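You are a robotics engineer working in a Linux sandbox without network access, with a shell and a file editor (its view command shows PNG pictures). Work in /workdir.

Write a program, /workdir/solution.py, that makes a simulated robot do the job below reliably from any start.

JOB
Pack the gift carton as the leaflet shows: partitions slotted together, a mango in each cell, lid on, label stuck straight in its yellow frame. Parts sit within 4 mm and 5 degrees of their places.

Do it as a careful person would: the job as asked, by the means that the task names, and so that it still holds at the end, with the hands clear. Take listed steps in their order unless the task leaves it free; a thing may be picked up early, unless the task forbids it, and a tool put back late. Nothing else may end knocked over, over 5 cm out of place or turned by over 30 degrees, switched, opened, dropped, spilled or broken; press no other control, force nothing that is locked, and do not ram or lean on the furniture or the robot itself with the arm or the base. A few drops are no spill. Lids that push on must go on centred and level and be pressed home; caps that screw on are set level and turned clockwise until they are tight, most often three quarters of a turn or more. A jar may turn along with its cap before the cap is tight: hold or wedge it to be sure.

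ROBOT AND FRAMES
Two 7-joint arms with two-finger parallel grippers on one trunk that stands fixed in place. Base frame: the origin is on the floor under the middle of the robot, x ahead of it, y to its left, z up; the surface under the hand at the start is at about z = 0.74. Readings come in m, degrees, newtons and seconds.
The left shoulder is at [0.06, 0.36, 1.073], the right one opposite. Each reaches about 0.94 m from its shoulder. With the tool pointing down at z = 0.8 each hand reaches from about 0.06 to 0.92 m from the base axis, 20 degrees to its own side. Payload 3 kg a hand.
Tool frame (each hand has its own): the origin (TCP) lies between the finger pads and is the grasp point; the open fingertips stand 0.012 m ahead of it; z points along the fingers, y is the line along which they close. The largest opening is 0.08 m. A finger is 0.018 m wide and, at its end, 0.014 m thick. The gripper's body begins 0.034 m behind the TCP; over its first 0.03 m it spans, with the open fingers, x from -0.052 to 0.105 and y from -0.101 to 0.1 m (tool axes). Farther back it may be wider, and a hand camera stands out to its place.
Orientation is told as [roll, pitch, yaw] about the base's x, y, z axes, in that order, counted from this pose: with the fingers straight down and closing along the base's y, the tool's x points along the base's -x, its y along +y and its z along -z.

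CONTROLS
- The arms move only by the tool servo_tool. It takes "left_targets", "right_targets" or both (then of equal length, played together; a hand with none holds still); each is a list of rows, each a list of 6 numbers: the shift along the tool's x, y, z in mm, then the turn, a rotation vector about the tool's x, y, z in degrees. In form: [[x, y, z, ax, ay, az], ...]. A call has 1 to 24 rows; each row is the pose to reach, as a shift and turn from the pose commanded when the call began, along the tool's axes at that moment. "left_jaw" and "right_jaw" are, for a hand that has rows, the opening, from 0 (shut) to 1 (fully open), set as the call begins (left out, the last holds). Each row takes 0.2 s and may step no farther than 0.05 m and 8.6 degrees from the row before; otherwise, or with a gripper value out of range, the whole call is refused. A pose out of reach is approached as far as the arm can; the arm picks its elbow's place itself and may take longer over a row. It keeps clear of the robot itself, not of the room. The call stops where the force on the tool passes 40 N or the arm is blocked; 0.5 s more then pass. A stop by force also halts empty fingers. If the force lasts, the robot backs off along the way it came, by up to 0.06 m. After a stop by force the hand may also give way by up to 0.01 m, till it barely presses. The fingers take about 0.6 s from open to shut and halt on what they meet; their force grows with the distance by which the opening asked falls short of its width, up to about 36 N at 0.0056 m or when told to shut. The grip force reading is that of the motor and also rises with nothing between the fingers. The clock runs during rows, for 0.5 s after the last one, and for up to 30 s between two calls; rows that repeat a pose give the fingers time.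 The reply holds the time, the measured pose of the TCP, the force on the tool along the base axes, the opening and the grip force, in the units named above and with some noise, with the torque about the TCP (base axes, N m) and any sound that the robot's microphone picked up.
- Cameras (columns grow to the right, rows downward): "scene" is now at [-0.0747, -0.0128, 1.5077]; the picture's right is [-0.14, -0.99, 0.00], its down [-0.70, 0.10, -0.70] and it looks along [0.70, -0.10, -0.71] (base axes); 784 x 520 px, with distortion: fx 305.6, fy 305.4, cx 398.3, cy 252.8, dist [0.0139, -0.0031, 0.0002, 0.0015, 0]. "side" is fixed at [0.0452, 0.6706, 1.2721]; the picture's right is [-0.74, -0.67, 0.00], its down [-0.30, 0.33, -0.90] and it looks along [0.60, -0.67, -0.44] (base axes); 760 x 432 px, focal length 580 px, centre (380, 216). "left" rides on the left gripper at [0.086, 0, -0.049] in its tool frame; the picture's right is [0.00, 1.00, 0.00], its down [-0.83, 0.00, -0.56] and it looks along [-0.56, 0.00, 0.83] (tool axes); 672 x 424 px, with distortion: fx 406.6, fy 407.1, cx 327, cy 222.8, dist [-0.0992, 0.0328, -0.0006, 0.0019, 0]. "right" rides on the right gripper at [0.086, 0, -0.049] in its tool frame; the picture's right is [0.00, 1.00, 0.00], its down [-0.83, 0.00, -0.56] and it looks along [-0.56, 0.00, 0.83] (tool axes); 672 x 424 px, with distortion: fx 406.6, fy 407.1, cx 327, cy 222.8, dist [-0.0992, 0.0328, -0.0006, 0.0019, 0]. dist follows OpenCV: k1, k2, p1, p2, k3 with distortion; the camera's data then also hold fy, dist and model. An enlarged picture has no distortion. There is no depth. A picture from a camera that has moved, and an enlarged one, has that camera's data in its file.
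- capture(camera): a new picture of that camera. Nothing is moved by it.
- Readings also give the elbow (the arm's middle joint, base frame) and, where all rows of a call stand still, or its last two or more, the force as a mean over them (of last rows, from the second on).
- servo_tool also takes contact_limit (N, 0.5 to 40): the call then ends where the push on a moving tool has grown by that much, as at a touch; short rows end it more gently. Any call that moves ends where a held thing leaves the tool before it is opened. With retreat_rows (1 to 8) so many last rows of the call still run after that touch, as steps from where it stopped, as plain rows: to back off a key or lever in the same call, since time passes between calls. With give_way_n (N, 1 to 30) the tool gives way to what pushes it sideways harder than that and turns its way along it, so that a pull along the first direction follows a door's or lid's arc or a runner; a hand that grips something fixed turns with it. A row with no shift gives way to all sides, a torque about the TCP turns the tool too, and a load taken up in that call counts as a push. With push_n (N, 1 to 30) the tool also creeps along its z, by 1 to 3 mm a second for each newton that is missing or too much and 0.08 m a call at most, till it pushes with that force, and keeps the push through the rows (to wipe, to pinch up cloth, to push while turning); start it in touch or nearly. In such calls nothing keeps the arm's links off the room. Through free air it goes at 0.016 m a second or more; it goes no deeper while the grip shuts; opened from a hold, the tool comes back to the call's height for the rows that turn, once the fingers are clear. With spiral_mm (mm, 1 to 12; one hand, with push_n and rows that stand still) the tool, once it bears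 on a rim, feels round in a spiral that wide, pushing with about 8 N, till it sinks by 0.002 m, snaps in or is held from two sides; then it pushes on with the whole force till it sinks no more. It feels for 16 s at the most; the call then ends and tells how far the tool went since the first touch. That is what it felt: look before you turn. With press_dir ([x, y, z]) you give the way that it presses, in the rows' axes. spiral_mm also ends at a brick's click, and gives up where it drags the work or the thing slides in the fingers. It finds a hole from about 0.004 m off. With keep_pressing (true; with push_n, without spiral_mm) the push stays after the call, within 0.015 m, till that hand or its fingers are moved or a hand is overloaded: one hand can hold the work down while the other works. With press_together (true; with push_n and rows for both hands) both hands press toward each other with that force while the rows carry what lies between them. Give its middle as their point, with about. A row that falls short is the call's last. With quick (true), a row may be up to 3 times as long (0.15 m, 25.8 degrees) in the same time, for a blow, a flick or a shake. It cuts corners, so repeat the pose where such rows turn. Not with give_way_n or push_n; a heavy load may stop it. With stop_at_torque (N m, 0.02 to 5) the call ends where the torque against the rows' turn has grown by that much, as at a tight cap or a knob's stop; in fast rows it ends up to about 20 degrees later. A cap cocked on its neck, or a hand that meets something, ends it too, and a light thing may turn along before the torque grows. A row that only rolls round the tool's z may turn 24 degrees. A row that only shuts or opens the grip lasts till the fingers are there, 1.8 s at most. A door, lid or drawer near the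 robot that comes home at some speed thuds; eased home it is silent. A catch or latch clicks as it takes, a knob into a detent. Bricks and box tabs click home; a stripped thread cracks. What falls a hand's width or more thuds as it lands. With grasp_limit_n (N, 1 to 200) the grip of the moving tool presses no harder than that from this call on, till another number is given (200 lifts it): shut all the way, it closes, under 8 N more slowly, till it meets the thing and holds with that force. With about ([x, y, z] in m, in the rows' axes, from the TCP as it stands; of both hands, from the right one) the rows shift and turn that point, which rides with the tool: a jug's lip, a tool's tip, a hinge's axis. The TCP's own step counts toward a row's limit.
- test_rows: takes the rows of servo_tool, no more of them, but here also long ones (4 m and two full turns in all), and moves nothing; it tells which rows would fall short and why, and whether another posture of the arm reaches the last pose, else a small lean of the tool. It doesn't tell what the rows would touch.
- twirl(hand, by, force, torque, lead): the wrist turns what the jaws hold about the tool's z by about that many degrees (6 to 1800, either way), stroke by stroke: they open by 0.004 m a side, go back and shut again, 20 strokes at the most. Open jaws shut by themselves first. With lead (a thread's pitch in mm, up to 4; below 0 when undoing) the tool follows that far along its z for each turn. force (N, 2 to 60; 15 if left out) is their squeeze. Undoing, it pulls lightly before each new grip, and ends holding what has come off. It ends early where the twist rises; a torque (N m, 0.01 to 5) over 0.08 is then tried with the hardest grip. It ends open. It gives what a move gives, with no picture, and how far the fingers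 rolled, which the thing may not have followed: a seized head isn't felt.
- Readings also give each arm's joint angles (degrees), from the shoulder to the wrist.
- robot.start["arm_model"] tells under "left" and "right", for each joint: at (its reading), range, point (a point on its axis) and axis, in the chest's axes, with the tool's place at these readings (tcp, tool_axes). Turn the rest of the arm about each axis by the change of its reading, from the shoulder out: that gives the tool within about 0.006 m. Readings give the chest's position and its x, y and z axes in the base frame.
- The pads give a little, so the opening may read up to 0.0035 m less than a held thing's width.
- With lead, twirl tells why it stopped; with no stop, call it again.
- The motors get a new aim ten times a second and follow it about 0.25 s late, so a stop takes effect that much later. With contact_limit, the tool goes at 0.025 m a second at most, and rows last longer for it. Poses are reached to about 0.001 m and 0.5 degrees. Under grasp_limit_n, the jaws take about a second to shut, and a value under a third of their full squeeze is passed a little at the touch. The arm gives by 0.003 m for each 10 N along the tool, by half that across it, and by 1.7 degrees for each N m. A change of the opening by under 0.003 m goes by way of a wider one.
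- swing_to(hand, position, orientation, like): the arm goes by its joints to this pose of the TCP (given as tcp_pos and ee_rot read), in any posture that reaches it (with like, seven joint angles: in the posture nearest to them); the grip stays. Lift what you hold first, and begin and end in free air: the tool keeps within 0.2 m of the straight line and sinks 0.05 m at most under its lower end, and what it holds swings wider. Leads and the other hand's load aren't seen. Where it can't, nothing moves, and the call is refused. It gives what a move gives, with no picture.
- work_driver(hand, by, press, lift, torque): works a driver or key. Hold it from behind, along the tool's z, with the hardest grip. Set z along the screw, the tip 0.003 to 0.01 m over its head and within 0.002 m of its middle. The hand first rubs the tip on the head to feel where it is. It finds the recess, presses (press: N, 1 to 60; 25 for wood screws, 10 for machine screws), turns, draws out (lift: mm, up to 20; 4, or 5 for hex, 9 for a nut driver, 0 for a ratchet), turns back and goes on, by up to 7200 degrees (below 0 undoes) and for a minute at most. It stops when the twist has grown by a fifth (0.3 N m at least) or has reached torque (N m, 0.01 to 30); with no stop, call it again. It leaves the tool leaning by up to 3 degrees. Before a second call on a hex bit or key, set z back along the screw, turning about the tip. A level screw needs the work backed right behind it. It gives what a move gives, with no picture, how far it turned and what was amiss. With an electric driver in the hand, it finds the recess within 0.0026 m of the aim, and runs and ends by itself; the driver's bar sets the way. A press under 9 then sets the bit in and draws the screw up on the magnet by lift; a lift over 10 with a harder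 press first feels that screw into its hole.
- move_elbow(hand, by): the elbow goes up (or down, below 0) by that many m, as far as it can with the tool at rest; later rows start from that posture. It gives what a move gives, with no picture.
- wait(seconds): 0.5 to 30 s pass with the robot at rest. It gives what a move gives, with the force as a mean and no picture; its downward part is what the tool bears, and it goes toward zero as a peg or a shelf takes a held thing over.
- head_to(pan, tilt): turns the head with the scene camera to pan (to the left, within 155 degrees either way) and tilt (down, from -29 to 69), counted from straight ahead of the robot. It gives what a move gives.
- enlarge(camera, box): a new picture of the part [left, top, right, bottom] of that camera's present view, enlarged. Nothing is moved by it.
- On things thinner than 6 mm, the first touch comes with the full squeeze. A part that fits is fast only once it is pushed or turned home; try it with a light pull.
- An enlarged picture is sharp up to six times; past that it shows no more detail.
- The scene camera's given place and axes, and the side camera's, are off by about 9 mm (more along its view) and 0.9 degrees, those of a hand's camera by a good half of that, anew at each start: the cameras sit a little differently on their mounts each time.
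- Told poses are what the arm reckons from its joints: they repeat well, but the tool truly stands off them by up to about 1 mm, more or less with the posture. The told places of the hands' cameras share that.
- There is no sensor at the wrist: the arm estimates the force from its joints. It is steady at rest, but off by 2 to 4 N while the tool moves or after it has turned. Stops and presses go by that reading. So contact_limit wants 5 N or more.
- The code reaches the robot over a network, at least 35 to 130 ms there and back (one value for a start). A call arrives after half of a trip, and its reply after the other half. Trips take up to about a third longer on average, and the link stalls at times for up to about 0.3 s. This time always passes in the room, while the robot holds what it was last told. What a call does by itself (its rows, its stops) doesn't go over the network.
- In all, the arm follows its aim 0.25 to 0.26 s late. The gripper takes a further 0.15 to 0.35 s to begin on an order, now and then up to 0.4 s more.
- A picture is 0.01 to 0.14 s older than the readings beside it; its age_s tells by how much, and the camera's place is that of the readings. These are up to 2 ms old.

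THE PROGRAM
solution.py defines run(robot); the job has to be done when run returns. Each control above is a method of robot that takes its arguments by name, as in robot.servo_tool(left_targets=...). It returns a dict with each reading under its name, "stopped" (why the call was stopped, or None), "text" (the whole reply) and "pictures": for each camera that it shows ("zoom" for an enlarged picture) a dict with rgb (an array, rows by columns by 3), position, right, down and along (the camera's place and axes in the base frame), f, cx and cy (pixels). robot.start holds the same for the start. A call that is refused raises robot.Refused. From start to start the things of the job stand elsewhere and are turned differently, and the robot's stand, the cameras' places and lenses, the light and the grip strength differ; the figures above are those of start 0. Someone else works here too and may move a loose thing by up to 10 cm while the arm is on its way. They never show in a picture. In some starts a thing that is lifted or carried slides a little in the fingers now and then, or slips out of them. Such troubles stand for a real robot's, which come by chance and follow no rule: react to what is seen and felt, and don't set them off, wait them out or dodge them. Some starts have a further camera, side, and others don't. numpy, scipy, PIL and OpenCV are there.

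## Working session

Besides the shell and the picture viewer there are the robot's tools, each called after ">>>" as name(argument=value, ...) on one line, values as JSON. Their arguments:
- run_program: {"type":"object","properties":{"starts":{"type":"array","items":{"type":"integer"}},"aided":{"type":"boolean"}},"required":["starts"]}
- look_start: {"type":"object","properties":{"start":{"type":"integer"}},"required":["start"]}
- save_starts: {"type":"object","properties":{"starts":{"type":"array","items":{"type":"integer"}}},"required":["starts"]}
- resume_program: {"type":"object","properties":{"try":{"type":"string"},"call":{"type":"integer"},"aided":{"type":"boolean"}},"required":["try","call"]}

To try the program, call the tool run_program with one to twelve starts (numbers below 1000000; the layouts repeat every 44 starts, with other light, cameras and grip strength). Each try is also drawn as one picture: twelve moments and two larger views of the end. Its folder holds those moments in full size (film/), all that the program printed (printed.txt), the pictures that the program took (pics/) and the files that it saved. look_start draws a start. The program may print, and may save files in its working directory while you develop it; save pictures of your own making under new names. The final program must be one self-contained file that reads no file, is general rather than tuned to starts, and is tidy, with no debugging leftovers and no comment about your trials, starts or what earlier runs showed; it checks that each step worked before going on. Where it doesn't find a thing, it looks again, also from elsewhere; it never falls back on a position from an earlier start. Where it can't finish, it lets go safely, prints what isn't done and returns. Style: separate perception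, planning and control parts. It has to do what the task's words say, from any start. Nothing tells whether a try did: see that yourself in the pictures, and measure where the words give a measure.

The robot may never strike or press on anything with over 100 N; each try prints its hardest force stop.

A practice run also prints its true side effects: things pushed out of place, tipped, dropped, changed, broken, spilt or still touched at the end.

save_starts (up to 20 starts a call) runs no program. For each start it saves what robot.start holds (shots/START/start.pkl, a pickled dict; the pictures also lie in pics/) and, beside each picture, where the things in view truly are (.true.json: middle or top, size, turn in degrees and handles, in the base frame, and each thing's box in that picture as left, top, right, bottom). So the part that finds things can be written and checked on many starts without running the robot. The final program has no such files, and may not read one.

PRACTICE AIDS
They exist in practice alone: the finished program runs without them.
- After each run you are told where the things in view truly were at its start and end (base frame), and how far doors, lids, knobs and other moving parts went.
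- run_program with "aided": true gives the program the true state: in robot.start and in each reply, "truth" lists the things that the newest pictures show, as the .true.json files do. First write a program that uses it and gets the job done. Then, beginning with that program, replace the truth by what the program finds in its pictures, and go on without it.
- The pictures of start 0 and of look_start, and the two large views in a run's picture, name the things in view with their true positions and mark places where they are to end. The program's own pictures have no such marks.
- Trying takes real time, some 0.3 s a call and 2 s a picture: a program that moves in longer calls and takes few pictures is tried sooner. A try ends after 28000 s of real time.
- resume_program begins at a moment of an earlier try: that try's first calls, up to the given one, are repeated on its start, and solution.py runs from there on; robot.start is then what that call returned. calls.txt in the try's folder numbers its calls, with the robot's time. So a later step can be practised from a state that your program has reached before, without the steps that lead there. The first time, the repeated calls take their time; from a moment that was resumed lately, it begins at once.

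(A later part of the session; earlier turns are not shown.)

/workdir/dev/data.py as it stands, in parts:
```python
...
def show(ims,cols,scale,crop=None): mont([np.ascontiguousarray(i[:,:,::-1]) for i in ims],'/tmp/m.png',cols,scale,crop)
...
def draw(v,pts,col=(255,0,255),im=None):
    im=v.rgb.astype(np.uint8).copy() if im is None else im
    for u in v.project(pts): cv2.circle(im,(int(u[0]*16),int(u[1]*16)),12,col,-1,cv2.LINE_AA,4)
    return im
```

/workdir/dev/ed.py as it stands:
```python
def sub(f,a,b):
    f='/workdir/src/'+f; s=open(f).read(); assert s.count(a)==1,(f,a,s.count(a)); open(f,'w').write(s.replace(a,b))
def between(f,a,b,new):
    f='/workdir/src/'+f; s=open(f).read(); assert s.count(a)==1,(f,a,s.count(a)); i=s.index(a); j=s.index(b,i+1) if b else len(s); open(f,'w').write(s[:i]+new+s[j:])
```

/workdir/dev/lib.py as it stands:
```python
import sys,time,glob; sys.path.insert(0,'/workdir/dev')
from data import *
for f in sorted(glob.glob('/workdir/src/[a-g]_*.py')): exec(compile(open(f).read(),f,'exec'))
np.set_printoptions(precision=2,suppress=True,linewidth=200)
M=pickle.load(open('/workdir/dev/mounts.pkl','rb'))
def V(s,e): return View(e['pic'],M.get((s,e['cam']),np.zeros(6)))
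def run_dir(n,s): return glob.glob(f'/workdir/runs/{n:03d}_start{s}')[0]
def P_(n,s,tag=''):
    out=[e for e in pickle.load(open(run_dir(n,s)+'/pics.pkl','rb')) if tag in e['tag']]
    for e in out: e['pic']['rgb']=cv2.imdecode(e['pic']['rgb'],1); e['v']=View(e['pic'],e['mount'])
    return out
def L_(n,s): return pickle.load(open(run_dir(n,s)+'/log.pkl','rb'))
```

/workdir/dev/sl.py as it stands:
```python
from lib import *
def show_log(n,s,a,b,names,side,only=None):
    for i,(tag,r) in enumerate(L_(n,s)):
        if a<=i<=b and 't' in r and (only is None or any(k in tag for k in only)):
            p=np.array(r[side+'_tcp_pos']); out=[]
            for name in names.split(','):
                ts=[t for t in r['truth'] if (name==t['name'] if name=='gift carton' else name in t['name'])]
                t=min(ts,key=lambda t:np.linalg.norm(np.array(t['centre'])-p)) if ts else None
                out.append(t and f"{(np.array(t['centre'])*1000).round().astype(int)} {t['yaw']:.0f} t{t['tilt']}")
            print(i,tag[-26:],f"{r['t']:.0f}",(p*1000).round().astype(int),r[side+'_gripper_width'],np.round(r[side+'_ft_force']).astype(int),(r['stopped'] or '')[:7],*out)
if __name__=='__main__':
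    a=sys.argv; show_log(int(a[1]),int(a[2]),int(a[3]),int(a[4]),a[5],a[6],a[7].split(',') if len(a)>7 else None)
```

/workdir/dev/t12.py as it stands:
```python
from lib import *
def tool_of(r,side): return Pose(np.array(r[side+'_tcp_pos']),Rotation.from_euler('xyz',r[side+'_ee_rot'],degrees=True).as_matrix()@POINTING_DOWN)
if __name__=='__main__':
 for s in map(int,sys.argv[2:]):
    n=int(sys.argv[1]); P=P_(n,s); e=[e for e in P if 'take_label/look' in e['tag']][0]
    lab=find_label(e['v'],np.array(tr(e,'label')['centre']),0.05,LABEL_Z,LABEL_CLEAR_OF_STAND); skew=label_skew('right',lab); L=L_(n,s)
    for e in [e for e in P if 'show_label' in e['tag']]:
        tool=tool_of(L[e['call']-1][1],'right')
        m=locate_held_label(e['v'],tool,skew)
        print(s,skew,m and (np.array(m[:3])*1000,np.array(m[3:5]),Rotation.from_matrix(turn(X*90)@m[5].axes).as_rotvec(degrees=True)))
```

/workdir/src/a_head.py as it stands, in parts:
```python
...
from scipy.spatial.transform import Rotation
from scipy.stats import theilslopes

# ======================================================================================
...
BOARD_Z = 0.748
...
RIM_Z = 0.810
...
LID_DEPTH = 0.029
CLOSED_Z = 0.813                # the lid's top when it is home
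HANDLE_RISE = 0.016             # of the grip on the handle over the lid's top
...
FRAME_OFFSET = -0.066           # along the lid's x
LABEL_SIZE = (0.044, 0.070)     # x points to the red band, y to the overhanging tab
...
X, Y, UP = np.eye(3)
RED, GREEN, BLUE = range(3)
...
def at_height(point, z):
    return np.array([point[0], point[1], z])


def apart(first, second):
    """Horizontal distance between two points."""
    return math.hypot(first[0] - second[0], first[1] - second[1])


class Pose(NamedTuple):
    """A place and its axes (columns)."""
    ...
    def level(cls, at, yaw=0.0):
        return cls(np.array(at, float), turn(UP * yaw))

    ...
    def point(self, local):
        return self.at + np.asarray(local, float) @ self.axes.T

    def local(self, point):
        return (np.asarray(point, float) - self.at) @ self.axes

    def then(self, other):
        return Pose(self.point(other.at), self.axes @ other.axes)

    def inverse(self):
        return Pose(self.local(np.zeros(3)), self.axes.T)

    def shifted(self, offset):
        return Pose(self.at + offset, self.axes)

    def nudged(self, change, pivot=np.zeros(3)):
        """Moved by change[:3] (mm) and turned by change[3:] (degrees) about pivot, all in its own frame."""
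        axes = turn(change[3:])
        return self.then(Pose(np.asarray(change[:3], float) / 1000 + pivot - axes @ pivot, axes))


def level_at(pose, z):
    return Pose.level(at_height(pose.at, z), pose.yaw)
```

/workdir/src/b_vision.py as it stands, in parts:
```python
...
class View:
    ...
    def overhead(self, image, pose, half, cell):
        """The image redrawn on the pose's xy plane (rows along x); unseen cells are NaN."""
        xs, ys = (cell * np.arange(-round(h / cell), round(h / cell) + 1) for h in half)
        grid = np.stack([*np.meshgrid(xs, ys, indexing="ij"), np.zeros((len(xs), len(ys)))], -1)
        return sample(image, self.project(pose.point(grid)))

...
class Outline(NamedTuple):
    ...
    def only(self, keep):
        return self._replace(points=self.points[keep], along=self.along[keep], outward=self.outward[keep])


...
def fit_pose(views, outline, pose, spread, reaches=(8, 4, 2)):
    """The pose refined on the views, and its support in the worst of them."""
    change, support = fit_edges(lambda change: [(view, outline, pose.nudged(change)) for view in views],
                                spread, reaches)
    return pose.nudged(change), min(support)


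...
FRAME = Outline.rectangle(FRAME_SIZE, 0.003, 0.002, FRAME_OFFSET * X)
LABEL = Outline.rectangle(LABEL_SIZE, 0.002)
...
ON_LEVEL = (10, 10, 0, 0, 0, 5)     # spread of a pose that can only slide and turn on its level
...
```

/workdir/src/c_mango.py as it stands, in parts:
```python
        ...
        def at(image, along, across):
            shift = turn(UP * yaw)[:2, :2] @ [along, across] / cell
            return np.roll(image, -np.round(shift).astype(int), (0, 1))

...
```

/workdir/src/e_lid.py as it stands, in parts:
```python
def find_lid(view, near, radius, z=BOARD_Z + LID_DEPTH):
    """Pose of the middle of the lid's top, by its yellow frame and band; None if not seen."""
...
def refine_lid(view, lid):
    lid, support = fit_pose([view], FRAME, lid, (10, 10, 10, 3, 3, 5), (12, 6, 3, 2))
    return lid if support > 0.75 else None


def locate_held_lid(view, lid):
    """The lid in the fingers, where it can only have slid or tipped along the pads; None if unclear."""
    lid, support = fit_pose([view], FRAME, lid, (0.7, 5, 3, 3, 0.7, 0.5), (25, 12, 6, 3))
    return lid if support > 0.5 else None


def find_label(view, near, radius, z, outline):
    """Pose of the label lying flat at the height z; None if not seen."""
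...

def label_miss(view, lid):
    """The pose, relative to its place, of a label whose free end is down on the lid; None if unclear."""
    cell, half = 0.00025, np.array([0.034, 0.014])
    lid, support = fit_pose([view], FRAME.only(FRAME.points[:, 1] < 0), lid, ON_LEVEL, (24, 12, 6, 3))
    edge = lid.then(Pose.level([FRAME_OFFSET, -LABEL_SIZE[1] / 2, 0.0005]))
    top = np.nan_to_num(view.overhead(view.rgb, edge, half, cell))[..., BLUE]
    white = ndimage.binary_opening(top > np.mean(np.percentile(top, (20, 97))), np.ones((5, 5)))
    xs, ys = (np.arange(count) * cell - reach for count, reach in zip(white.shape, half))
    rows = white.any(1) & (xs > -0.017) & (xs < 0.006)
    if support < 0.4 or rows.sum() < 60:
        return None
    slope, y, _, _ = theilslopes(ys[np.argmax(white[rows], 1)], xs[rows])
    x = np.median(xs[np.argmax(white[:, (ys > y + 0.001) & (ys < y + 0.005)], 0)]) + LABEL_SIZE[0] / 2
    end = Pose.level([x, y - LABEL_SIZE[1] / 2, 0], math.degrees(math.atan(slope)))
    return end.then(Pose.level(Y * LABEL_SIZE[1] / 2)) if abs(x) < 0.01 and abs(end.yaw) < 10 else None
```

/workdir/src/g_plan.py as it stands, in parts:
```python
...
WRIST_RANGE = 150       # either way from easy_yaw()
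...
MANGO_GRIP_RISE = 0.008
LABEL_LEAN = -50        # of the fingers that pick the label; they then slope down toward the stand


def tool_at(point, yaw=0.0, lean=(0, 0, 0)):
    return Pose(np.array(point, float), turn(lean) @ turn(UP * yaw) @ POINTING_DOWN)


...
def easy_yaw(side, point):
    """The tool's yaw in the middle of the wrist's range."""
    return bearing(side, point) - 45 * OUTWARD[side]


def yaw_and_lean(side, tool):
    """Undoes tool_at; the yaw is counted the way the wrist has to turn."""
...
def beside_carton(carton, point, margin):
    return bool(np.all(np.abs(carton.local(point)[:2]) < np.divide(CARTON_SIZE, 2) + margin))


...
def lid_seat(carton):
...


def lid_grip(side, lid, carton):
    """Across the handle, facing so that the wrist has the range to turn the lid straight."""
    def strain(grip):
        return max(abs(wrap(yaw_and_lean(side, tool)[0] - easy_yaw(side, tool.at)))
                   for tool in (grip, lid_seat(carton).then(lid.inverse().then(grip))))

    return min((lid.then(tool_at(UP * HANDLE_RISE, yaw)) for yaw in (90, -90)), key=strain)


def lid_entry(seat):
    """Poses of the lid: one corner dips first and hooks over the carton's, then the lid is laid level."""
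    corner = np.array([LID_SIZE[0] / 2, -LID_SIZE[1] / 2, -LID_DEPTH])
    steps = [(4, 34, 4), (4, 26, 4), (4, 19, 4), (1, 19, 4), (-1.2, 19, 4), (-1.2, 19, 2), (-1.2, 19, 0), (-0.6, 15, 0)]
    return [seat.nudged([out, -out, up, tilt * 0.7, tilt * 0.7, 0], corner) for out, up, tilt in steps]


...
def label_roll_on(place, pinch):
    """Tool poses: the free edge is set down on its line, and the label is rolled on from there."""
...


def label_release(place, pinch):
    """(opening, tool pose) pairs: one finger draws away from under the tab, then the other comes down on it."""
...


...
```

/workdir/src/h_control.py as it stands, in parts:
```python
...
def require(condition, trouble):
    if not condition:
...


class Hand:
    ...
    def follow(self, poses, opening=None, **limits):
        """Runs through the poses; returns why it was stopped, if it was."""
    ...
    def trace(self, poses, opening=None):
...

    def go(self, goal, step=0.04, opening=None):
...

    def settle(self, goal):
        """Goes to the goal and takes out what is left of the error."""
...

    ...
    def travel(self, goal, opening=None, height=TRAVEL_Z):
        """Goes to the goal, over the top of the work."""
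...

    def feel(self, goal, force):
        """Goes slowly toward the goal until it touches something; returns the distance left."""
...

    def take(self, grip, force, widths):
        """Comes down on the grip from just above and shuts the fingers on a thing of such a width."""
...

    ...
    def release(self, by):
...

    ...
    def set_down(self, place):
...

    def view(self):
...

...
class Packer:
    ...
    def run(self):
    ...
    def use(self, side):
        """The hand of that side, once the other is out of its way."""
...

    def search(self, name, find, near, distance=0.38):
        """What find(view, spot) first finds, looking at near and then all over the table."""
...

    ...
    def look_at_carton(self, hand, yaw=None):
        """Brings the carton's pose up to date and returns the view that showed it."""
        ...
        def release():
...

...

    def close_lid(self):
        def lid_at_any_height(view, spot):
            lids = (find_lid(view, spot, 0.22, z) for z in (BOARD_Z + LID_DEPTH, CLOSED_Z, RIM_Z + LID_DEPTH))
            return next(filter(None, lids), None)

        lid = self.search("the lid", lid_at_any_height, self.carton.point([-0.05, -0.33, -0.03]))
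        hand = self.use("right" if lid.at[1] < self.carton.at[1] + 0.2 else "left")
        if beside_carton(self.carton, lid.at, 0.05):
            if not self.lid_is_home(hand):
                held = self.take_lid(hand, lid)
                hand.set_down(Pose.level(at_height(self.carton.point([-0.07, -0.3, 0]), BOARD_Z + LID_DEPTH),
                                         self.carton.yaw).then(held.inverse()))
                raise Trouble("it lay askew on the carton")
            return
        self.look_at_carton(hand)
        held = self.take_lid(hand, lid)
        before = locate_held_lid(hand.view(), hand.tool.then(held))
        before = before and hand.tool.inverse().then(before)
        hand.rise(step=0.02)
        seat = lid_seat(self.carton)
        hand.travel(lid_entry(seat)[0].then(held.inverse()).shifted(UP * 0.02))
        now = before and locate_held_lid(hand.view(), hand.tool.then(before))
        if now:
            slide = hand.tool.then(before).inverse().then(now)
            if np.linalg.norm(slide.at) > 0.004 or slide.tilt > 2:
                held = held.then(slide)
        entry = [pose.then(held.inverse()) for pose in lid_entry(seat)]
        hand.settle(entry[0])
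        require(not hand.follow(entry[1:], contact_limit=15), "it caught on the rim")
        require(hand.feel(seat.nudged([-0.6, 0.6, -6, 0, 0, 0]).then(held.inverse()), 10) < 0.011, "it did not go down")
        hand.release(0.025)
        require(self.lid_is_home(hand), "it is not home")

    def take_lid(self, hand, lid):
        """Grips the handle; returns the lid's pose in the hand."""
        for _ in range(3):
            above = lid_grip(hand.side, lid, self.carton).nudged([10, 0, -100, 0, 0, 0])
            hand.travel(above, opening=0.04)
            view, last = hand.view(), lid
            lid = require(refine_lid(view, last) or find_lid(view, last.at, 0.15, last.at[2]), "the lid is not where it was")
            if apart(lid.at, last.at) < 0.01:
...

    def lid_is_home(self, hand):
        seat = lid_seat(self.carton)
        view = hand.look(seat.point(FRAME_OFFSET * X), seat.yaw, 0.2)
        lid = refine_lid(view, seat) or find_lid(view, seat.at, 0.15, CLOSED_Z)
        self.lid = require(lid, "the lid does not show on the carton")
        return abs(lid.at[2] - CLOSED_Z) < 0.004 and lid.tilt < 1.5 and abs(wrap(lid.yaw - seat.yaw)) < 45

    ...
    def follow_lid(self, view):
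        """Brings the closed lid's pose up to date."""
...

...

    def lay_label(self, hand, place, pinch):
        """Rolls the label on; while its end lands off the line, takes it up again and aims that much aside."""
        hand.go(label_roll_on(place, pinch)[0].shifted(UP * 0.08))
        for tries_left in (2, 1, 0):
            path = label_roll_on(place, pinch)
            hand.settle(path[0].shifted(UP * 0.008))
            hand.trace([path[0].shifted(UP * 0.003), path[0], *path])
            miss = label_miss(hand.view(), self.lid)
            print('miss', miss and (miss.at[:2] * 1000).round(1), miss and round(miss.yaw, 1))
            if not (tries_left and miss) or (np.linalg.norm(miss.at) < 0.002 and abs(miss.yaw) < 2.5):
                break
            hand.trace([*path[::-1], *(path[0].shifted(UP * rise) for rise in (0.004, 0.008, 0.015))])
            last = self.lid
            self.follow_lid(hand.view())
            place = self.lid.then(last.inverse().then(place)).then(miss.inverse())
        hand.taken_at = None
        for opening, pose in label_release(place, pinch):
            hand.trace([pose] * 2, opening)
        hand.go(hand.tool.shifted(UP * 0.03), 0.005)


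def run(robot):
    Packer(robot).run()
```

>>> run_program(starts=[27,34,30,35,36,29], aided=true)

```text
start 27: the program ran to its end; ended at 191 s after 116 calls; force stops 0; side effects: none; picture: runs/032_start27/film.png
truly, at the start (base frame, m): two-slot partition middle [0.645, 0.105, 0.774], turned 0.0 degrees; one-slot partition middle [0.645, 0.14, 0.774], turned 0.0 degrees; one-slot partition middle [0.645, 0.175, 0.774], turned 0.0 degrees; gift mango middle [0.535, 0.245, 0.773], turned 2.0 degrees; gift mango middle [0.536, 0.344, 0.773], turned 175.0 degrees; gift mango middle [0.65, 0.252, 0.772], turned -4.0 degrees; gift mango middle [0.653, 0.335, 0.773], turned 1.0 degrees; gift mango middle [0.771, 0.254, 0.773], turned -178.0 degrees; gift mango middle [0.77, 0.335, 0.773], turned -4.0 degrees; carton lid middle [0.6, -0.426, 0.774], turned 63.0 degrees; class label middle [0.797, -0.36, 0.808], turned -90.0 degrees; gift carton middle [0.645, -0.06, 0.779], turned -90.0 degrees; gift carton board middle [0.645, -0.06, 0.774], turned -90.0 degrees; folded orange t-shirt middle [0.644, 0.557, 0.769], turned -89.0 degrees; folded orange t-shirt middle [0.638, 0.563, 0.75], turned -91.0 degrees
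truly, at the end (base frame, m): two-slot partition middle [0.645, 0.105, 0.774], turned 0.0 degrees; one-slot partition middle [0.645, 0.14, 0.774], turned 0.0 degrees; one-slot partition middle [0.645, 0.175, 0.774], turned 0.0 degrees; gift mango middle [0.535, 0.245, 0.773], turned 2.0 degrees; gift mango middle [0.536, 0.344, 0.773], turned 175.0 degrees; gift mango middle [0.65, 0.252, 0.772], turned -4.0 degrees; gift mango middle [0.653, 0.335, 0.773], turned 1.0 degrees; gift mango middle [0.771, 0.254, 0.773], turned -178.0 degrees; gift mango middle [0.77, 0.335, 0.773], turned -4.0 degrees; carton lid middle [0.644, -0.061, 0.81], turned -90.0 degrees; class label middle [0.579, -0.064, 0.813], turned -91.0 degrees; gift carton middle [0.645, -0.062, 0.779], turned -90.0 degrees; gift carton board middle [0.645, -0.06, 0.774], turned -90.0 degrees; folded orange t-shirt middle [0.644, 0.557, 0.769], turned -89.0 degrees; folded orange t-shirt middle [0.638, 0.563, 0.75], turned -91.0 degrees; gift carton leaflet middle [0.935, -0.06, 0.873], turned -90.0 degrees
off 0.0 pinch [52.   1.   1.4]
miss None None
The label is 3.4 mm and 0.5 degrees off its place.

start 34: the program ran to its end; ended at 181 s after 114 calls; force stops 0; side effects: none; picture: runs/032_start34/film.png
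truly, at the start (base frame, m): two-slot partition middle [0.645, 0.105, 0.774], turned 0.0 degrees; one-slot partition middle [0.645, 0.14, 0.774], turned 0.0 degrees; one-slot partition middle [0.645, 0.175, 0.774], turned 0.0 degrees; gift mango middle [0.535, 0.245, 0.773], turned 2.0 degrees; gift mango middle [0.536, 0.344, 0.773], turned 175.0 degrees; gift mango middle [0.65, 0.252, 0.772], turned -4.0 degrees; gift mango middle [0.653, 0.335, 0.773], turned 1.0 degrees; gift mango middle [0.771, 0.254, 0.773], turned -178.0 degrees; gift mango middle [0.77, 0.335, 0.773], turned -4.0 degrees; carton lid middle [0.564, -0.446, 0.773], turned 22.0 degrees; class label middle [0.797, -0.36, 0.808], turned -90.0 degrees; gift carton middle [0.645, -0.06, 0.779], turned -90.0 degrees; gift carton board middle [0.645, -0.06, 0.774], turned -90.0 degrees; folded orange t-shirt middle [0.644, 0.557, 0.769], turned -89.0 degrees; folded orange t-shirt middle [0.638, 0.563, 0.75], turned -91.0 degrees
truly, at the end (base frame, m): two-slot partition middle [0.645, 0.105, 0.774], turned 0.0 degrees; one-slot partition middle [0.645, 0.14, 0.774], turned 0.0 degrees; one-slot partition middle [0.645, 0.175, 0.774], turned 0.0 degrees; gift mango middle [0.535, 0.245, 0.773], turned 2.0 degrees; gift mango middle [0.536, 0.344, 0.773], turned 175.0 degrees; gift mango middle [0.65, 0.252, 0.772], turned -4.0 degrees; gift mango middle [0.653, 0.335, 0.773], turned 1.0 degrees; gift mango middle [0.771, 0.254, 0.773], turned -178.0 degrees; gift mango middle [0.77, 0.335, 0.773], turned -4.0 degrees; carton lid middle [0.643, -0.055, 0.81], turned -91.0 degrees; class label middle [0.576, -0.053, 0.813], turned -91.0 degrees; gift carton middle [0.644, -0.055, 0.779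], turned -91.0 degrees; gift carton board middle [0.645, -0.06, 0.774], turned -90.0 degrees; folded orange t-shirt middle [0.644, 0.557, 0.769], turned -89.0 degrees; folded orange t-shirt middle [0.638, 0.563, 0.75], turned -91.0 degrees; gift carton leaflet middle [0.941, -0.063, 0.873], turned -91.0 degrees
off 0.0 pinch [54.8 -2.1  1.6]
miss None None
The label is 2.2 mm and 0.4 degrees off its place.

start 30: the program ran to its end; ended at 186 s after 114 calls; force stops 0; side effects: none; picture: runs/032_start30/film.png
truly, at the start (base frame, m): two-slot partition middle [0.695, 0.055, 0.774], turned 0.0 degrees; one-slot partition middle [0.695, 0.09, 0.774], turned 0.0 degrees; one-slot partition middle [0.695, 0.125, 0.774], turned 0.0 degrees; gift mango middle [0.585, 0.195, 0.773], turned 2.0 degrees; gift mango middle [0.586, 0.294, 0.773], turned 175.0 degrees; gift mango middle [0.7, 0.202, 0.772], turned -4.0 degrees; gift mango middle [0.703, 0.285, 0.773], turned 1.0 degrees; gift mango middle [0.821, 0.204, 0.773], turned -178.0 degrees; gift mango middle [0.82, 0.285, 0.773], turned -4.0 degrees; carton lid middle [0.637, -0.456, 0.774], turned 10.0 degrees; class label middle [0.847, -0.41, 0.808], turned -90.0 degrees; gift carton middle [0.695, -0.11, 0.779], turned -90.0 degrees; gift carton board middle [0.695, -0.11, 0.774], turned -90.0 degrees; folded orange t-shirt middle [0.694, 0.507, 0.769], turned -89.0 degrees; folded orange t-shirt middle [0.688, 0.513, 0.75], turned -91.0 degrees; gift carton leaflet middle [0.988, -0.171, 0.873], turned -91.0 degrees
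truly, at the end (base frame, m): two-slot partition middle [0.695, 0.055, 0.774], turned 0.0 degrees; one-slot partition middle [0.695, 0.09, 0.774], turned 0.0 degrees; one-slot partition middle [0.695, 0.125, 0.774], turned 0.0 degrees; gift mango middle [0.585, 0.195, 0.773], turned 2.0 degrees; gift mango middle [0.586, 0.294, 0.773], turned 175.0 degrees; gift mango middle [0.7, 0.202, 0.772], turned -4.0 degrees; gift mango middle [0.703, 0.285, 0.773], turned 1.0 degrees; gift mango middle [0.821, 0.204, 0.773], turned -178.0 degrees; gift mango middle [0.82, 0.285, 0.773], turned -4.0 degrees; carton lid middle [0.696, -0.109, 0.81], turned -90.0 degrees; class label middle [0.629, -0.107, 0.813], turned -91.0 degrees; gift carton middle [0.695, -0.11, 0.779], turned -90.0 degrees; gift carton board middle [0.695, -0.11, 0.774], turned -90.0 degrees; folded orange t-shirt middle [0.694, 0.507, 0.769], turned -89.0 degrees; folded orange t-shirt middle [0.688, 0.513, 0.75], turned -91.0 degrees; gift carton leaflet middle [0.988, -0.171, 0.873], turned -91.0 degrees
off 0.003 pinch [55.8 -0.7  5.9]
miss None None
The label is 2.5 mm and 0.9 degrees off its place.

start 35: the program ran to its end; ended at 174 s after 114 calls; force stops 0; side effects: none; picture: runs/032_start35/film.png
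truly, at the start (base frame, m): two-slot partition middle [0.645, 0.105, 0.774], turned 0.0 degrees; one-slot partition middle [0.645, 0.14, 0.774], turned 0.0 degrees; one-slot partition middle [0.645, 0.175, 0.774], turned 0.0 degrees; gift mango middle [0.535, 0.245, 0.773], turned 2.0 degrees; gift mango middle [0.536, 0.344, 0.773], turned 175.0 degrees; gift mango middle [0.65, 0.252, 0.772], turned -4.0 degrees; gift mango middle [0.653, 0.335, 0.773], turned 1.0 degrees; gift mango middle [0.771, 0.254, 0.773], turned -178.0 degrees; gift mango middle [0.77, 0.335, 0.773], turned -4.0 degrees; carton lid middle [0.544, -0.424, 0.773], turned 9.0 degrees; class label middle [0.797, -0.36, 0.808], turned -90.0 degrees; gift carton middle [0.645, -0.06, 0.779], turned -90.0 degrees; gift carton board middle [0.645, -0.06, 0.774], turned -90.0 degrees; folded orange t-shirt middle [0.644, 0.557, 0.769], turned -89.0 degrees; folded orange t-shirt middle [0.638, 0.563, 0.75], turned -91.0 degrees
truly, at the end (base frame, m): two-slot partition middle [0.645, 0.105, 0.774], turned 0.0 degrees; one-slot partition middle [0.645, 0.14, 0.774], turned 0.0 degrees; one-slot partition middle [0.645, 0.175, 0.774], turned 0.0 degrees; gift mango middle [0.535, 0.245, 0.773], turned 2.0 degrees; gift mango middle [0.536, 0.344, 0.773], turned 175.0 degrees; gift mango middle [0.65, 0.252, 0.772], turned -4.0 degrees; gift mango middle [0.653, 0.335, 0.773], turned 1.0 degrees; gift mango middle [0.771, 0.254, 0.773], turned -178.0 degrees; gift mango middle [0.77, 0.335, 0.773], turned -4.0 degrees; carton lid middle [0.646, -0.06, 0.81], turned -90.0 degrees; class label middle [0.577, -0.059, 0.813], turned -90.0 degrees; gift carton middle [0.645, -0.06, 0.779],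 turned -90.0 degrees; gift carton board middle [0.645, -0.06, 0.774], turned -90.0 degrees; folded orange t-shirt middle [0.644, 0.557, 0.769], turned -89.0 degrees; folded orange t-shirt middle [0.638, 0.563, 0.75], turned -91.0 degrees; gift carton leaflet middle [0.935, -0.06, 0.873], turned -90.0 degrees
off 0.003 pinch [56.1 -0.6  0.5]
miss None None
The label is 2.3 mm and 0.3 degrees off its place.

start 36: the program ran to its end; ended at 185 s after 120 calls; force stops 0; side effects: none; picture: runs/032_start36/film.png
truly, at the start (base frame, m): two-slot partition middle [0.645, 0.205, 0.774], turned 0.0 degrees; one-slot partition middle [0.645, 0.24, 0.774], turned 0.0 degrees; one-slot partition middle [0.645, 0.275, 0.774], turned 0.0 degrees; gift mango middle [0.535, 0.345, 0.773], turned 2.0 degrees; gift mango middle [0.536, 0.444, 0.773], turned 175.0 degrees; gift mango middle [0.65, 0.352, 0.772], turned -4.0 degrees; gift mango middle [0.653, 0.435, 0.773], turned 1.0 degrees; gift mango middle [0.771, 0.355, 0.773], turned -178.0 degrees; gift mango middle [0.77, 0.436, 0.773], turned -4.0 degrees; carton lid middle [0.631, -0.346, 0.774], turned -87.0 degrees; class label middle [0.797, -0.26, 0.808], turned -90.0 degrees; gift carton middle [0.645, 0.04, 0.779], turned -90.0 degrees; gift carton board middle [0.645, 0.04, 0.774], turned -90.0 degrees; folded orange t-shirt middle [0.643, 0.658, 0.769], turned -89.0 degrees; folded orange t-shirt middle [0.637, 0.663, 0.75], turned -91.0 degrees
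truly, at the end (base frame, m): two-slot partition middle [0.645, 0.205, 0.774], turned 0.0 degrees; one-slot partition middle [0.645, 0.24, 0.774], turned 0.0 degrees; one-slot partition middle [0.645, 0.275, 0.774], turned 0.0 degrees; gift mango middle [0.535, 0.345, 0.773], turned 2.0 degrees; gift mango middle [0.536, 0.444, 0.773], turned 175.0 degrees; gift mango middle [0.65, 0.352, 0.772], turned -4.0 degrees; gift mango middle [0.653, 0.435, 0.773], turned 1.0 degrees; gift mango middle [0.771, 0.355, 0.773], turned -178.0 degrees; gift mango middle [0.77, 0.436, 0.773], turned -4.0 degrees; carton lid middle [0.646, 0.045, 0.81], turned -91.0 degrees; class label middle [0.578, 0.047, 0.813], turned -91.0 degrees; gift carton middle [0.645, 0.043, 0.779], turned -91.0 degrees; gift carton board middle [0.645, 0.04, 0.774], turned -90.0 degrees; folded orange t-shirt middle [0.643, 0.658, 0.769], turned -89.0 degrees; gift carton leaflet middle [0.937, 0.051, 0.873], turned -90.0 degrees; folded orange t-shirt middle [0.637, 0.663, 0.75], turned -91.0 degrees
off 0.003 pinch [56.3  1.4  2.5]
miss [ 0.7 -1.3] 0.0
miss [-0.2  0.6] -1.8
The label is 1.7 mm and 0.2 degrees off its place.

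start 29: the program ran to its end; ended at 180 s after 116 calls; force stops 0; side effects: none; picture: runs/032_start29/film.png
truly, at the start (base frame, m): two-slot partition middle [0.695, 0.205, 0.774], turned 0.0 degrees; one-slot partition middle [0.695, 0.24, 0.774], turned 0.0 degrees; one-slot partition middle [0.695, 0.275, 0.774], turned 0.0 degrees; gift mango middle [0.585, 0.345, 0.773], turned 2.0 degrees; gift mango middle [0.586, 0.444, 0.773], turned 175.0 degrees; gift mango middle [0.7, 0.352, 0.772], turned -4.0 degrees; gift mango middle [0.703, 0.435, 0.773], turned 1.0 degrees; gift mango middle [0.821, 0.354, 0.773], turned -178.0 degrees; gift mango middle [0.82, 0.435, 0.773], turned -4.0 degrees; carton lid middle [0.635, -0.283, 0.774], turned 89.0 degrees; class label middle [0.847, -0.26, 0.808], turned -90.0 degrees; gift carton middle [0.695, 0.04, 0.779], turned -90.0 degrees; gift carton board middle [0.695, 0.04, 0.774], turned -90.0 degrees; folded orange t-shirt middle [0.694, 0.657, 0.769], turned -89.0 degrees; folded orange t-shirt middle [0.688, 0.663, 0.75], turned -91.0 degrees
truly, at the end (base frame, m): two-slot partition middle [0.695, 0.205, 0.774], turned 0.0 degrees; one-slot partition middle [0.695, 0.24, 0.774], turned 0.0 degrees; one-slot partition middle [0.695, 0.275, 0.774], turned 0.0 degrees; gift mango middle [0.585, 0.345, 0.773], turned 2.0 degrees; gift mango middle [0.586, 0.444, 0.773], turned 175.0 degrees; gift mango middle [0.7, 0.352, 0.772], turned -4.0 degrees; gift mango middle [0.703, 0.435, 0.773], turned 1.0 degrees; gift mango middle [0.821, 0.354, 0.773], turned -178.0 degrees; gift mango middle [0.82, 0.435, 0.773], turned -4.0 degrees; carton lid middle [0.694, 0.044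, 0.81], turned -90.0 degrees; class label middle [0.629, 0.044, 0.813], turned -91.0 degrees; gift carton middle [0.695, 0.043, 0.779], turned -90.0 degrees; gift carton board middle [0.695, 0.04, 0.774], turned -90.0 degrees; gift carton leaflet middle [0.985, 0.04, 0.873], turned -90.0 degrees; folded orange t-shirt middle [0.694, 0.657, 0.769], turned -89.0 degrees; folded orange t-shirt middle [0.688, 0.663, 0.75], turned -91.0 degrees
off 0.0 pinch [55.6  0.4 15.9]
miss None None
The label is 0.6 mm and 0.2 degrees off its place.
```

```bash
cd /workdir/dev && python - <<'E'
from t12 import *
ims=[]
for s in (27,34,30,35,36,29):
    P=P_(32,s); e0=[e for e in P if 'look_at_frame' in e['tag']][0]; e=[e for e in P if 'lay_label' in e['tag']][0]
    lid=fit_pose([e0['v']],FRAME,Pose.level(at_height(tr(e0,'lid')['centre'],CLOSED_Z)),ON_LEVEL,(12,6,3,2))[0]
    F=FRAME.only(FRAME.points[:,1]<0); l2,sup=fit_pose([e['v']],F,lid,ON_LEVEL,(24,12,6,3)); print(s,round(sup,2),lid.local(l2.at)*1000,round(l2.yaw-lid.yaw,1))
    ims.append(draw(e['v'],l2.point(F.points)))
show(ims,3,0.66)
E
```

```text
27 1.0 [-0.08 -0.87  0.  ] 0.0
34 0.94 [-0.38  0.4   0.  ] 0.1
30 0.92 [ 1.26 -0.14  0.  ] 0.2
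35 0.94 [ 0.16 -1.04  0.  ] 0.0
36 0.94 [0.43 0.36 0.  ] -0.0
29 0.94 [0.14 0.74 0.  ] 0.1
```

View /tmp/m.png

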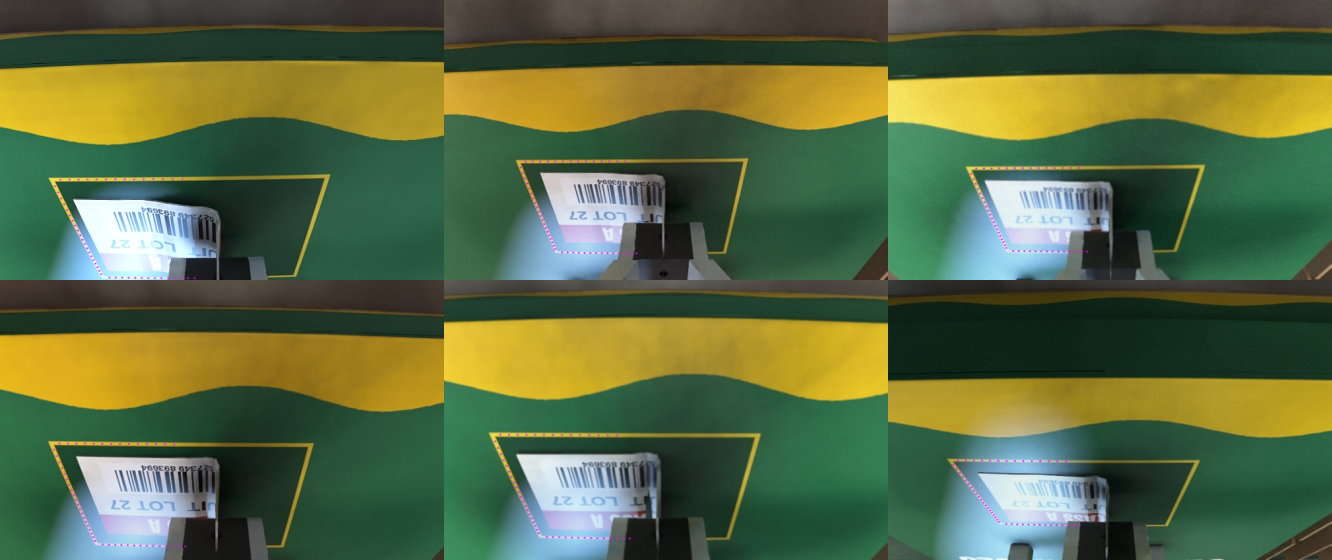

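```bash
cd /workdir/dev && python - <<'E'
from ed import *
sub('a_head.py','from scipy.stats import theilslopes\n','')
between('e_lid.py','def label_miss',None,'''def step_up(image, edge, view, length):
    """Where along the pose's y the image brightens most over the whole length of its x, and by how much."""
    cell, reach = 0.00025, 0.012
    strip = ndimage.grey_opening(np.nan_to_num(view.overhead(image, edge, (length / 2, reach), cell)), (1, 13))
    rise = np.percentile(ndimage.gaussian_filter(strip, (2, 1.5), order=(0, 1)), 20, axis=0)
    return np.argmax(rise) * cell - reach, rise.max()


def label_miss(view, lid):
    """The pose, relative to its place, of a label whose free end is down on the lid; None if unclear."""
    lid, support = fit_pose([view], FRAME.only(FRAME.points[:, 1] < 0), lid, ON_LEVEL, (24, 12, 6, 3))
    place = lid.then(Pose.level([FRAME_OFFSET, 0, 0.0005]))
    white = np.minimum(view.red, view.rgb[..., BLUE])
    ends = [place.then(Pose.level([-0.006, -LABEL_SIZE[1] / 2, 0], yaw)) for yaw in np.arange(-6, 6.1, 0.5)]
    (y, clear), end = max(((step_up(white, end, view, 0.026), end) for end in ends), key=lambda fit: fit[0][1])
    side = end.then(Pose.level([0.006 - LABEL_SIZE[0] / 2, y + 0.004, 0], -90))
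    x, side_clear = step_up(white, side, view, 0.005)
    label = end.then(Pose.level([0.006 + x, y + LABEL_SIZE[1] / 2, 0]))
    return place.inverse().then(label) if support > 0.4 and min(clear, side_clear) > 2 else None
''')
E
cat > t13.py <<'E'
from t12 import *
n=int(sys.argv[1])
for s in map(int,sys.argv[2:]):
    P=P_(n,s); F=[e for e in P if 'look_at_frame' in e['tag']]; out=[]
    fit=lambda e:fit_pose([e['v']],FRAME,Pose.level(at_height(tr(e,'lid')['centre'],CLOSED_Z)),ON_LEVEL,(12,6,3,2))[0]
    for e in [e for e in P if e['tag'].endswith('lay_label/view')]:
        m=label_miss(e['v'],fit(F[0])); out.append(m and (m.at[:2]*1000,round(m.yaw,1)))
    pl=fit(F[-1]).then(Pose.level(FRAME_OFFSET*X)); l=pl.inverse().then(find_label(F[-1]['v'],pl.at,.04,CLOSED_Z+.0005,LABEL))
    print(s,*out,'final',l.at[:2]*1000,round(l.yaw,1))
E
python t13.py 32 27 34 30 35 36 29
```

```text
27 (array([ 1.28, -3.06]), -0.5) final [ 1.12 -3.16] -0.5
34 (array([-1.89, -0.07]), -1.0) final [-1.93  1.11] 0.4
30 (array([-1.22, -3.04]), -0.5) final [-0.98  2.28] -0.9
35 (array([-2.86,  0.06]), 1.0) final [-2.32  0.15] 0.3
36 (array([-0.39, -1.09]), 1.5) None (array([-2.49,  0.64]), 2.0) final [-1.5   0.87] -0.2
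29 (array([ 0.5 , -0.25]), 0.0) final [ 0.62 -0.04] -0.2
```

```bash
cd /workdir/dev && cat > t14.py <<'E'
from t12 import *
n=int(sys.argv[1])
for s in map(int,sys.argv[2:]):
    L=L_(n,s); out=[]
    for i,(tag,r) in enumerate(L):
        if 't' in r and ('lay_label' in tag):
            t=[t for t in r['truth'] if 'lid' in t['name']]; l=[t for t in r['truth'] if 'label' in t['name']]
            if not out: c0=np.array(t[0]['centre'])-[.066,0,-.003]
            lid=np.array(t[0]['centre'])-[.066,0,-.003]
            out.append(f"[{(lid-c0)[1]*1000:.0f} L{(l[0]['centre'][1]-lid[1])*1000:.0f},{(l[0]['centre'][2]-.813)*1000:.0f} T{(tool_of(r,'right').point([0,0,.012])-lid)[1]*1000:.0f}]")
    print(s,*out[-8:])
E
python t14.py 32 27 34 30 35 36 29;  python t14.py 31 36 35; python t14.py 29 27 28 32 33 34
```

```text
27 [-1 L-15,14 T8] [0 L-13,14 T9] [0 L-10,14 T12] [1 L-7,13 T15] [1 L-5,8 T17] [1 L-3,0 T21] [1 L-3,0 T22] [1 L-3,0 T22]
34 [0 L-11,13 T12] [3 L-9,13 T11] [3 L-7,13 T14] [3 L-4,13 T17] [4 L-1,12 T19] [4 L2,1 T23] [4 L2,1 T25] [4 L2,1 T25]
30 [0 L-14,13 T9] [0 L-9,13 T12] [0 L-5,13 T15] [0 L-3,13 T18] [0 L1,10 T22] [0 L3,4 T24] [0 L3,1 T27] [0 L3,1 T27]
35 [-1 L-11,12 T13] [0 L-9,15 T14] [1 L-6,15 T17] [1 L-4,14 T19] [1 L-1,7 T22] [1 L0,0 T24] [1 L0,0 T28] [1 L0,0 T28]
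36 [1 L-11,12 T13] [0 L-8,12 T16] [-1 L-5,11 T18] [1 L-2,9 T21] [4 L-1,7 T21] [3 L2,0 T25] [3 L2,0 T28] [3 L2,0 T28]
29 [0 L-11,13 T12] [3 L-11,14 T11] [3 L-8,14 T13] [3 L-5,14 T17] [3 L-2,9 T20] [3 L0,0 T23] [3 L0,0 T25] [3 L0,0 T25]
36 [-2 L-18,16 T5] [-1 L-16,16 T6] [1 L-14,16 T7] [1 L-8,17 T10] [2 L-6,15 T12] [2 L-4,11 T15] [2 L-2,0 T17] [2 L-2,0 T17]
35 [-1 L-19,15 T5] [1 L-17,16 T6] [1 L-13,16 T9] [2 L-12,14 T11] [2 L-9,9 T13] [2 L-7,0 T16] [2 L-7,0 T19] [2 L-7,0 T18]
27 [0 L-16,15 T7] [2 L-14,15 T8] [3 L-11,15 T10] [3 L-9,14 T13] [3 L-5,8 T17] [3 L-4,1 T19] [3 L-4,0 T21] [3 L-4,0 T22]
28 [0 L-12,16 T11] [0 L-9,16 T13] [0 L-5,15 T16] [0 L-3,13 T19] [0 L0,8 T22] [0 L1,1 T25] [0 L1,0 T28] [0 L1,0 T28]
32 [0 L-13,17 T9] [2 L-12,16 T10] [2 L-8,16 T13] [2 L-5,15 T16] [2 L-2,11 T19] [2 L0,1 T21] [2 L0,0 T24] [2 L0,0 T24]
33 [0 L-12,13 T11] [0 L-10,13 T13] [0 L-7,13 T16] [1 L-4,12 T18] [1 L-1,6 T21] [1 L-1,0 T24] [1 L-1,0 T26] [1 L-1,0 T27]
34 [-1 L-11,16 T11] [-1 L-8,16 T13] [0 L-5,16 T15] [0 L-3,14 T19] [0 L0,10 T21] [0 L2,0 T24] [0 L2,0 T27] [0 L2,0 T27]
```

```bash
cd /workdir/dev && python - <<'E'
from ed import *
between('h_control.py','    def lay_label','def run(robot)','''    def lay_label(self, hand, place, pinch):
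        """Rolls the label on; while its end lands off the line, takes it up again and aims that much aside."""
        hand.go(label_roll_on(place, pinch)[0].shifted(UP * 0.08))
        for tolerance in (0.0015, 0.002, 0.0025, math.inf):
            path = label_roll_on(place, pinch)
            hand.settle(path[0].shifted(UP * 0.008))
            hand.trace([path[0].shifted(UP * 0.003), path[0], *path])
            landed = locate_landed_label(hand.view(), self.lid)
            miss = landed and landed.shifted(Y * LABEL_DRAG)
            print('miss', miss and (miss.at[:2] * 1000).round(1), miss and round(miss.yaw, 1))
            if not miss or max(np.linalg.norm(miss.at), abs(miss.yaw) * 0.0006) < tolerance:
                break
            hand.trace([*path[::-1], *(path[0].shifted(UP * rise) for rise in (0.004, 0.008, 0.015))])
            aim = self.lid.inverse().then(place).then(miss.inverse())
            self.follow_lid(hand.view())
            place = self.lid.then(aim)
        hand.taken_at = None
        for opening, pose in label_release(place, pinch):
            hand.trace([pose] * 2, opening)
        hand.go(hand.tool.shifted(UP * 0.03), 0.005)


''')
sub('e_lid.py','def label_miss(','def locate_landed_label(')
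sub('g_plan.py','''they then slope down toward the stand
''','''they then slope down toward the stand
LABEL_DRAG = 0.001      # the glue on the finger draws the label along by about this as it lets go
''')
between('g_plan.py','def lid_grip','def lid_entry','''def lid_rest(carton):
    """A free place for the lid, square to the carton."""
    return level_at(carton.then(Pose.level([-0.07, -0.3, 0])), BOARD_Z + LID_DEPTH)


def wrist_strain(side, grip, lid, goal):
    """How far the wrist gets from the middle of its range in bringing the lid to the goal."""
    return max(abs(yaw_and_lean(side, tool)[0] - easy_yaw(side, tool.at))
               for tool in (grip, goal.then(lid.inverse().then(grip))))


def lid_grip(side, lid, goal):
    """Across the handle, facing so that the wrist has the range to turn the lid straight."""
    return min((lid.then(tool_at(UP * HANDLE_RISE, yaw)) for yaw in (90, -90)),
               key=lambda grip: wrist_strain(side, grip, lid, goal))


def lid_needs_two_turns(side, lid, goal):
    return wrist_strain(side, lid_grip(side, lid, goal), lid, goal) > WRIST_RANGE + 5


''')
between('h_control.py','    def close_lid','    def lid_is_home','''    def close_lid(self):
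        def lid_at_any_height(view, spot):
            lids = (find_lid(view, spot, 0.22, z) for z in (BOARD_Z + LID_DEPTH, CLOSED_Z, RIM_Z + LID_DEPTH))
            return next(filter(None, lids), None)

        lid = self.search("the lid", lid_at_any_height, self.carton.point([-0.05, -0.33, -0.03]))
        hand = self.use("right" if lid.at[1] < self.carton.at[1] + 0.2 else "left")
        on_carton = beside_carton(self.carton, lid.at, 0.05)
        if on_carton and self.lid_is_home(hand):
            return
        if on_carton or lid_needs_two_turns(hand.side, lid, lid_seat(self.carton)):
            rest = lid_rest(self.carton)
            hand.set_down(rest.then(self.take_lid(hand, lid, rest).inverse()))
            lid = rest
        self.look_at_carton(hand)
        seat = lid_seat(self.carton)
        held = self.take_lid(hand, lid, seat)
        before = locate_held_lid(hand.view(), hand.tool.then(held))
        before = before and hand.tool.inverse().then(before)
        hand.rise(step=0.02)
        hand.travel(lid_entry(seat)[0].then(held.inverse()).shifted(UP * 0.02))
        now = before and locate_held_lid(hand.view(), hand.tool.then(before))
        if now:
            slide = hand.tool.then(before).inverse().then(now)
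            if np.linalg.norm(slide.at) > 0.004 or slide.tilt > 2:
                held = held.then(slide)
        entry = [pose.then(held.inverse()) for pose in lid_entry(seat)]
        hand.settle(entry[0])
        require(not hand.follow(entry[1:], contact_limit=15), "it caught on the rim")
        require(hand.feel(seat.nudged([-0.6, 0.6, -6, 0, 0, 0]).then(held.inverse()), 10) < 0.011, "it did not go down")
        hand.release(0.025)
        require(self.lid_is_home(hand), "it is not home")

    def take_lid(self, hand, lid, goal):
        """Grips the handle so that the lid can be brought to the goal; returns its pose in the hand."""
        for _ in range(3):
            hand.travel(lid_grip(hand.side, lid, goal).nudged([10, 0, -100, 0, 0, 0]), opening=0.04)
            view, last = hand.view(), lid
            lid = require(refine_lid(view, last) or find_lid(view, last.at, 0.15, last.at[2]), "the lid is not where it was")
            if apart(lid.at, last.at) < 0.01:
                break
        grip = lid_grip(hand.side, lid, goal)
        hand.take(grip, 200, (0.008, 0.02))
        held = grip.inverse().then(lid)
        return held.shifted(grip.local(hand.tool.at) * [-1, 0, -1])

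''')
E
python sl.py 29 31 44 75 "one-slot" left; python sl.py 29 33 255 290 "carton lid" right take_lid,close_lid/t,close_lid/r,close_lid/s,feel,release
```

```text
44 _partition/slot_in/rise/go 71 [588  90 915] 0.0026 [0 1 0]  [645 140 774] 0 t0
46 arry_over_carton/travel/go 72 [566 -59 914] 0.0026 [0 3 0]  [645 140 774] 0 t0
48 artition/slot_in/settle/go 74 [587 -58 864] 0.0026 [ 0  1 -2]  [645 140 774] 0 t0
49 artition/slot_in/settle/go 75 [587 -58 865] 0.0026 [ 0  1 -2]  [645 140 774] 0 t0
50 main/fit_partition/slot_in 77 [584 -58 845] 0.0026 [0 0 2]  [645 140 774] 0 t0
51 fit_partition/slot_in/feel 80 [584 -60 796] 0.0026 [0 1 2] stopped [645 140 774] 0 t0
52 main/fit_partition/release 81 [584 -60 796] 0.0145 [0 1 1]  [645 140 774] 0 t0
53 carton/look/travel/rise/go 83 [584 -60 915] 0.0145 [ 2 -1  0]  [645 140 774] 0 t0
54 k_at_carton/look/travel/go 85 [ 587   -2 1047] 0.0145 [2 0 0]  [645 140 774] 0 t0
56 e_partition/look/travel/go 87 [ 564  142 1027] 0.0145 [0 0 0]  [645 140 774] 0 t0
58 n/take_partition/travel/go 89 [578 141 915] 0.0177 [ 1 -1  0]  [645 140 774] 0 t0
59 n/take_partition/travel/go 90 [580 142 851] 0.0177 [ 0 -1 -1]  [645 140 774] 0 t0
61 ion/take_partition/take/go 91 [595 142 838] 0.0177 [ 0 -1  0]  [645 140 774] 0 t0
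62 n/take_partition/take/feel 94 [596 141 792] 0.0177 [ 0  1 -1]  [645 140 774] 0 t0
63 ion/take_partition/take/go 95 [596 141 792] 0.0177 [ 0  0 -1]  [645 140 774] 0 t0
64 n/take_partition/take/shut 96 [596 141 792] 0.0026 [ 0  0 -1]  [645 141 774] 0 t0
65 _partition/slot_in/rise/go 98 [596 142 914] 0.0026 [-1  0 -1]  [645 142 896] 0 t0
67 arry_over_carton/travel/go 102 [674  24 916] 0.0 [3 1 0] stopped [659  23 795] -35 t69
68 r_carton/travel/go/release 103 [673  24 916] 0.0119 [1 0 0]  [659  23 795] -35 t69
69 k_at_carton/look/travel/go 105 [ 586   -3 1047] 0.0119 [1 0 1]  [659  23 795] -35 t69
71 e_partition/look/travel/go 107 [ 562  141 1026] 0.0119 [1 1 0]  [645 175 774] 0 t0
73 n/take_partition/travel/go 109 [579 177 915] 0.018 [-1  1  0]  [645 175 774] 0 t0
74 n/take_partition/travel/go 110 [580 176 852] 0.018 [ 0  0 -1]  [645 175 774] 0 t0
256 close_lid/take_lid/take/go 396 [ 590 -531  838] 0.0423 [0 1 0]  [ 589 -532  774] -96 t0
257 ose_lid/take_lid/take/feel 398 [ 589 -532  793] 0.0423 [-1  0  1]  [ 589 -532  774] -96 t0
258 close_lid/take_lid/take/go 400 [ 590 -530  793] 0.0407 [-1  0  0]  [ 589 -532  774] -96 t0
259 ose_lid/take_lid/take/shut 401 [ 590 -530  793] 0.0135 [-2  0  1]  [ 589 -532  774] -96 t0
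261 _main/close_lid/rise/go 404 [ 589 -531  915] 0.0135 [ 0 -1 -1]  [ 589 -533  897] -96 t0
262 _main/close_lid/travel/go 406 [ 627 -306  916] 0.0 [-1  0  0] stopped [ 603 -454  774] -95 t0
263 lose_lid/travel/go/release 407 [ 628 -309  916] 0.012 [-1  1  0]  [ 603 -454  774] -95 t0
264 _lid/search/look/travel/go 410 [ 486 -489 1060] 0.012 [ 1  4 -2]  [ 603 -454  774] -95 t0
268 ose_lid/take_lid/travel/go 417 [ 602 -463  915] 0.04 [0 0 0]  [ 603 -454  774] -95 t0
269 ose_lid/take_lid/travel/go 418 [ 603 -462  893] 0.04 [-2  0  0]  [ 603 -454  774] -95 t0
271 close_lid/take_lid/take/go 419 [ 604 -452  837] 0.04 [-1 -1  0]  [ 603 -454  774] -95 t0
272 ose_lid/take_lid/take/feel 421 [ 603 -452  793] 0.04 [0 0 1]  [ 603 -454  774] -95 t0
273 close_lid/take_lid/take/go 422 [ 604 -452  793] 0.04 [0 0 0]  [ 603 -454  774] -95 t0
274 ose_lid/take_lid/take/shut 424 [ 604 -452  793] 0.0135 [ 1  0 -1]  [ 604 -454  775] -95 t0
276 _main/close_lid/rise/go 426 [ 604 -452  914] 0.0135 [1 1 0]  [ 604 -454  896] -95 t0
277 _main/close_lid/travel/go 428 [ 653 -166  916] 0.0135 [ 1  1 -2]  [ 652 -166  897] -91 t4
278 _main/close_lid/travel/go 429 [ 652 -167  896] 0.0135 [1 0 0]  [ 651 -167  877] -91 t4
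280 _main/close_lid/settle/go 430 [ 651 -166  876] 0.0135 [ 1  1 -1]  [ 650 -166  857] -91 t4
281 _main/close_lid/settle/go 432 [ 652 -167  876] 0.0135 [-1  0  0]  [ 651 -167  857] -91 t4
283 _main/close_lid/feel 436 [ 645 -159  829] 0.0135 [-1  0  1] stopped [ 645 -160  810] -91 t0
284 _main/close_lid/release 437 [ 645 -159  828] 0.0385 [1 1 0]  [ 645 -160  810] -91 t0
```

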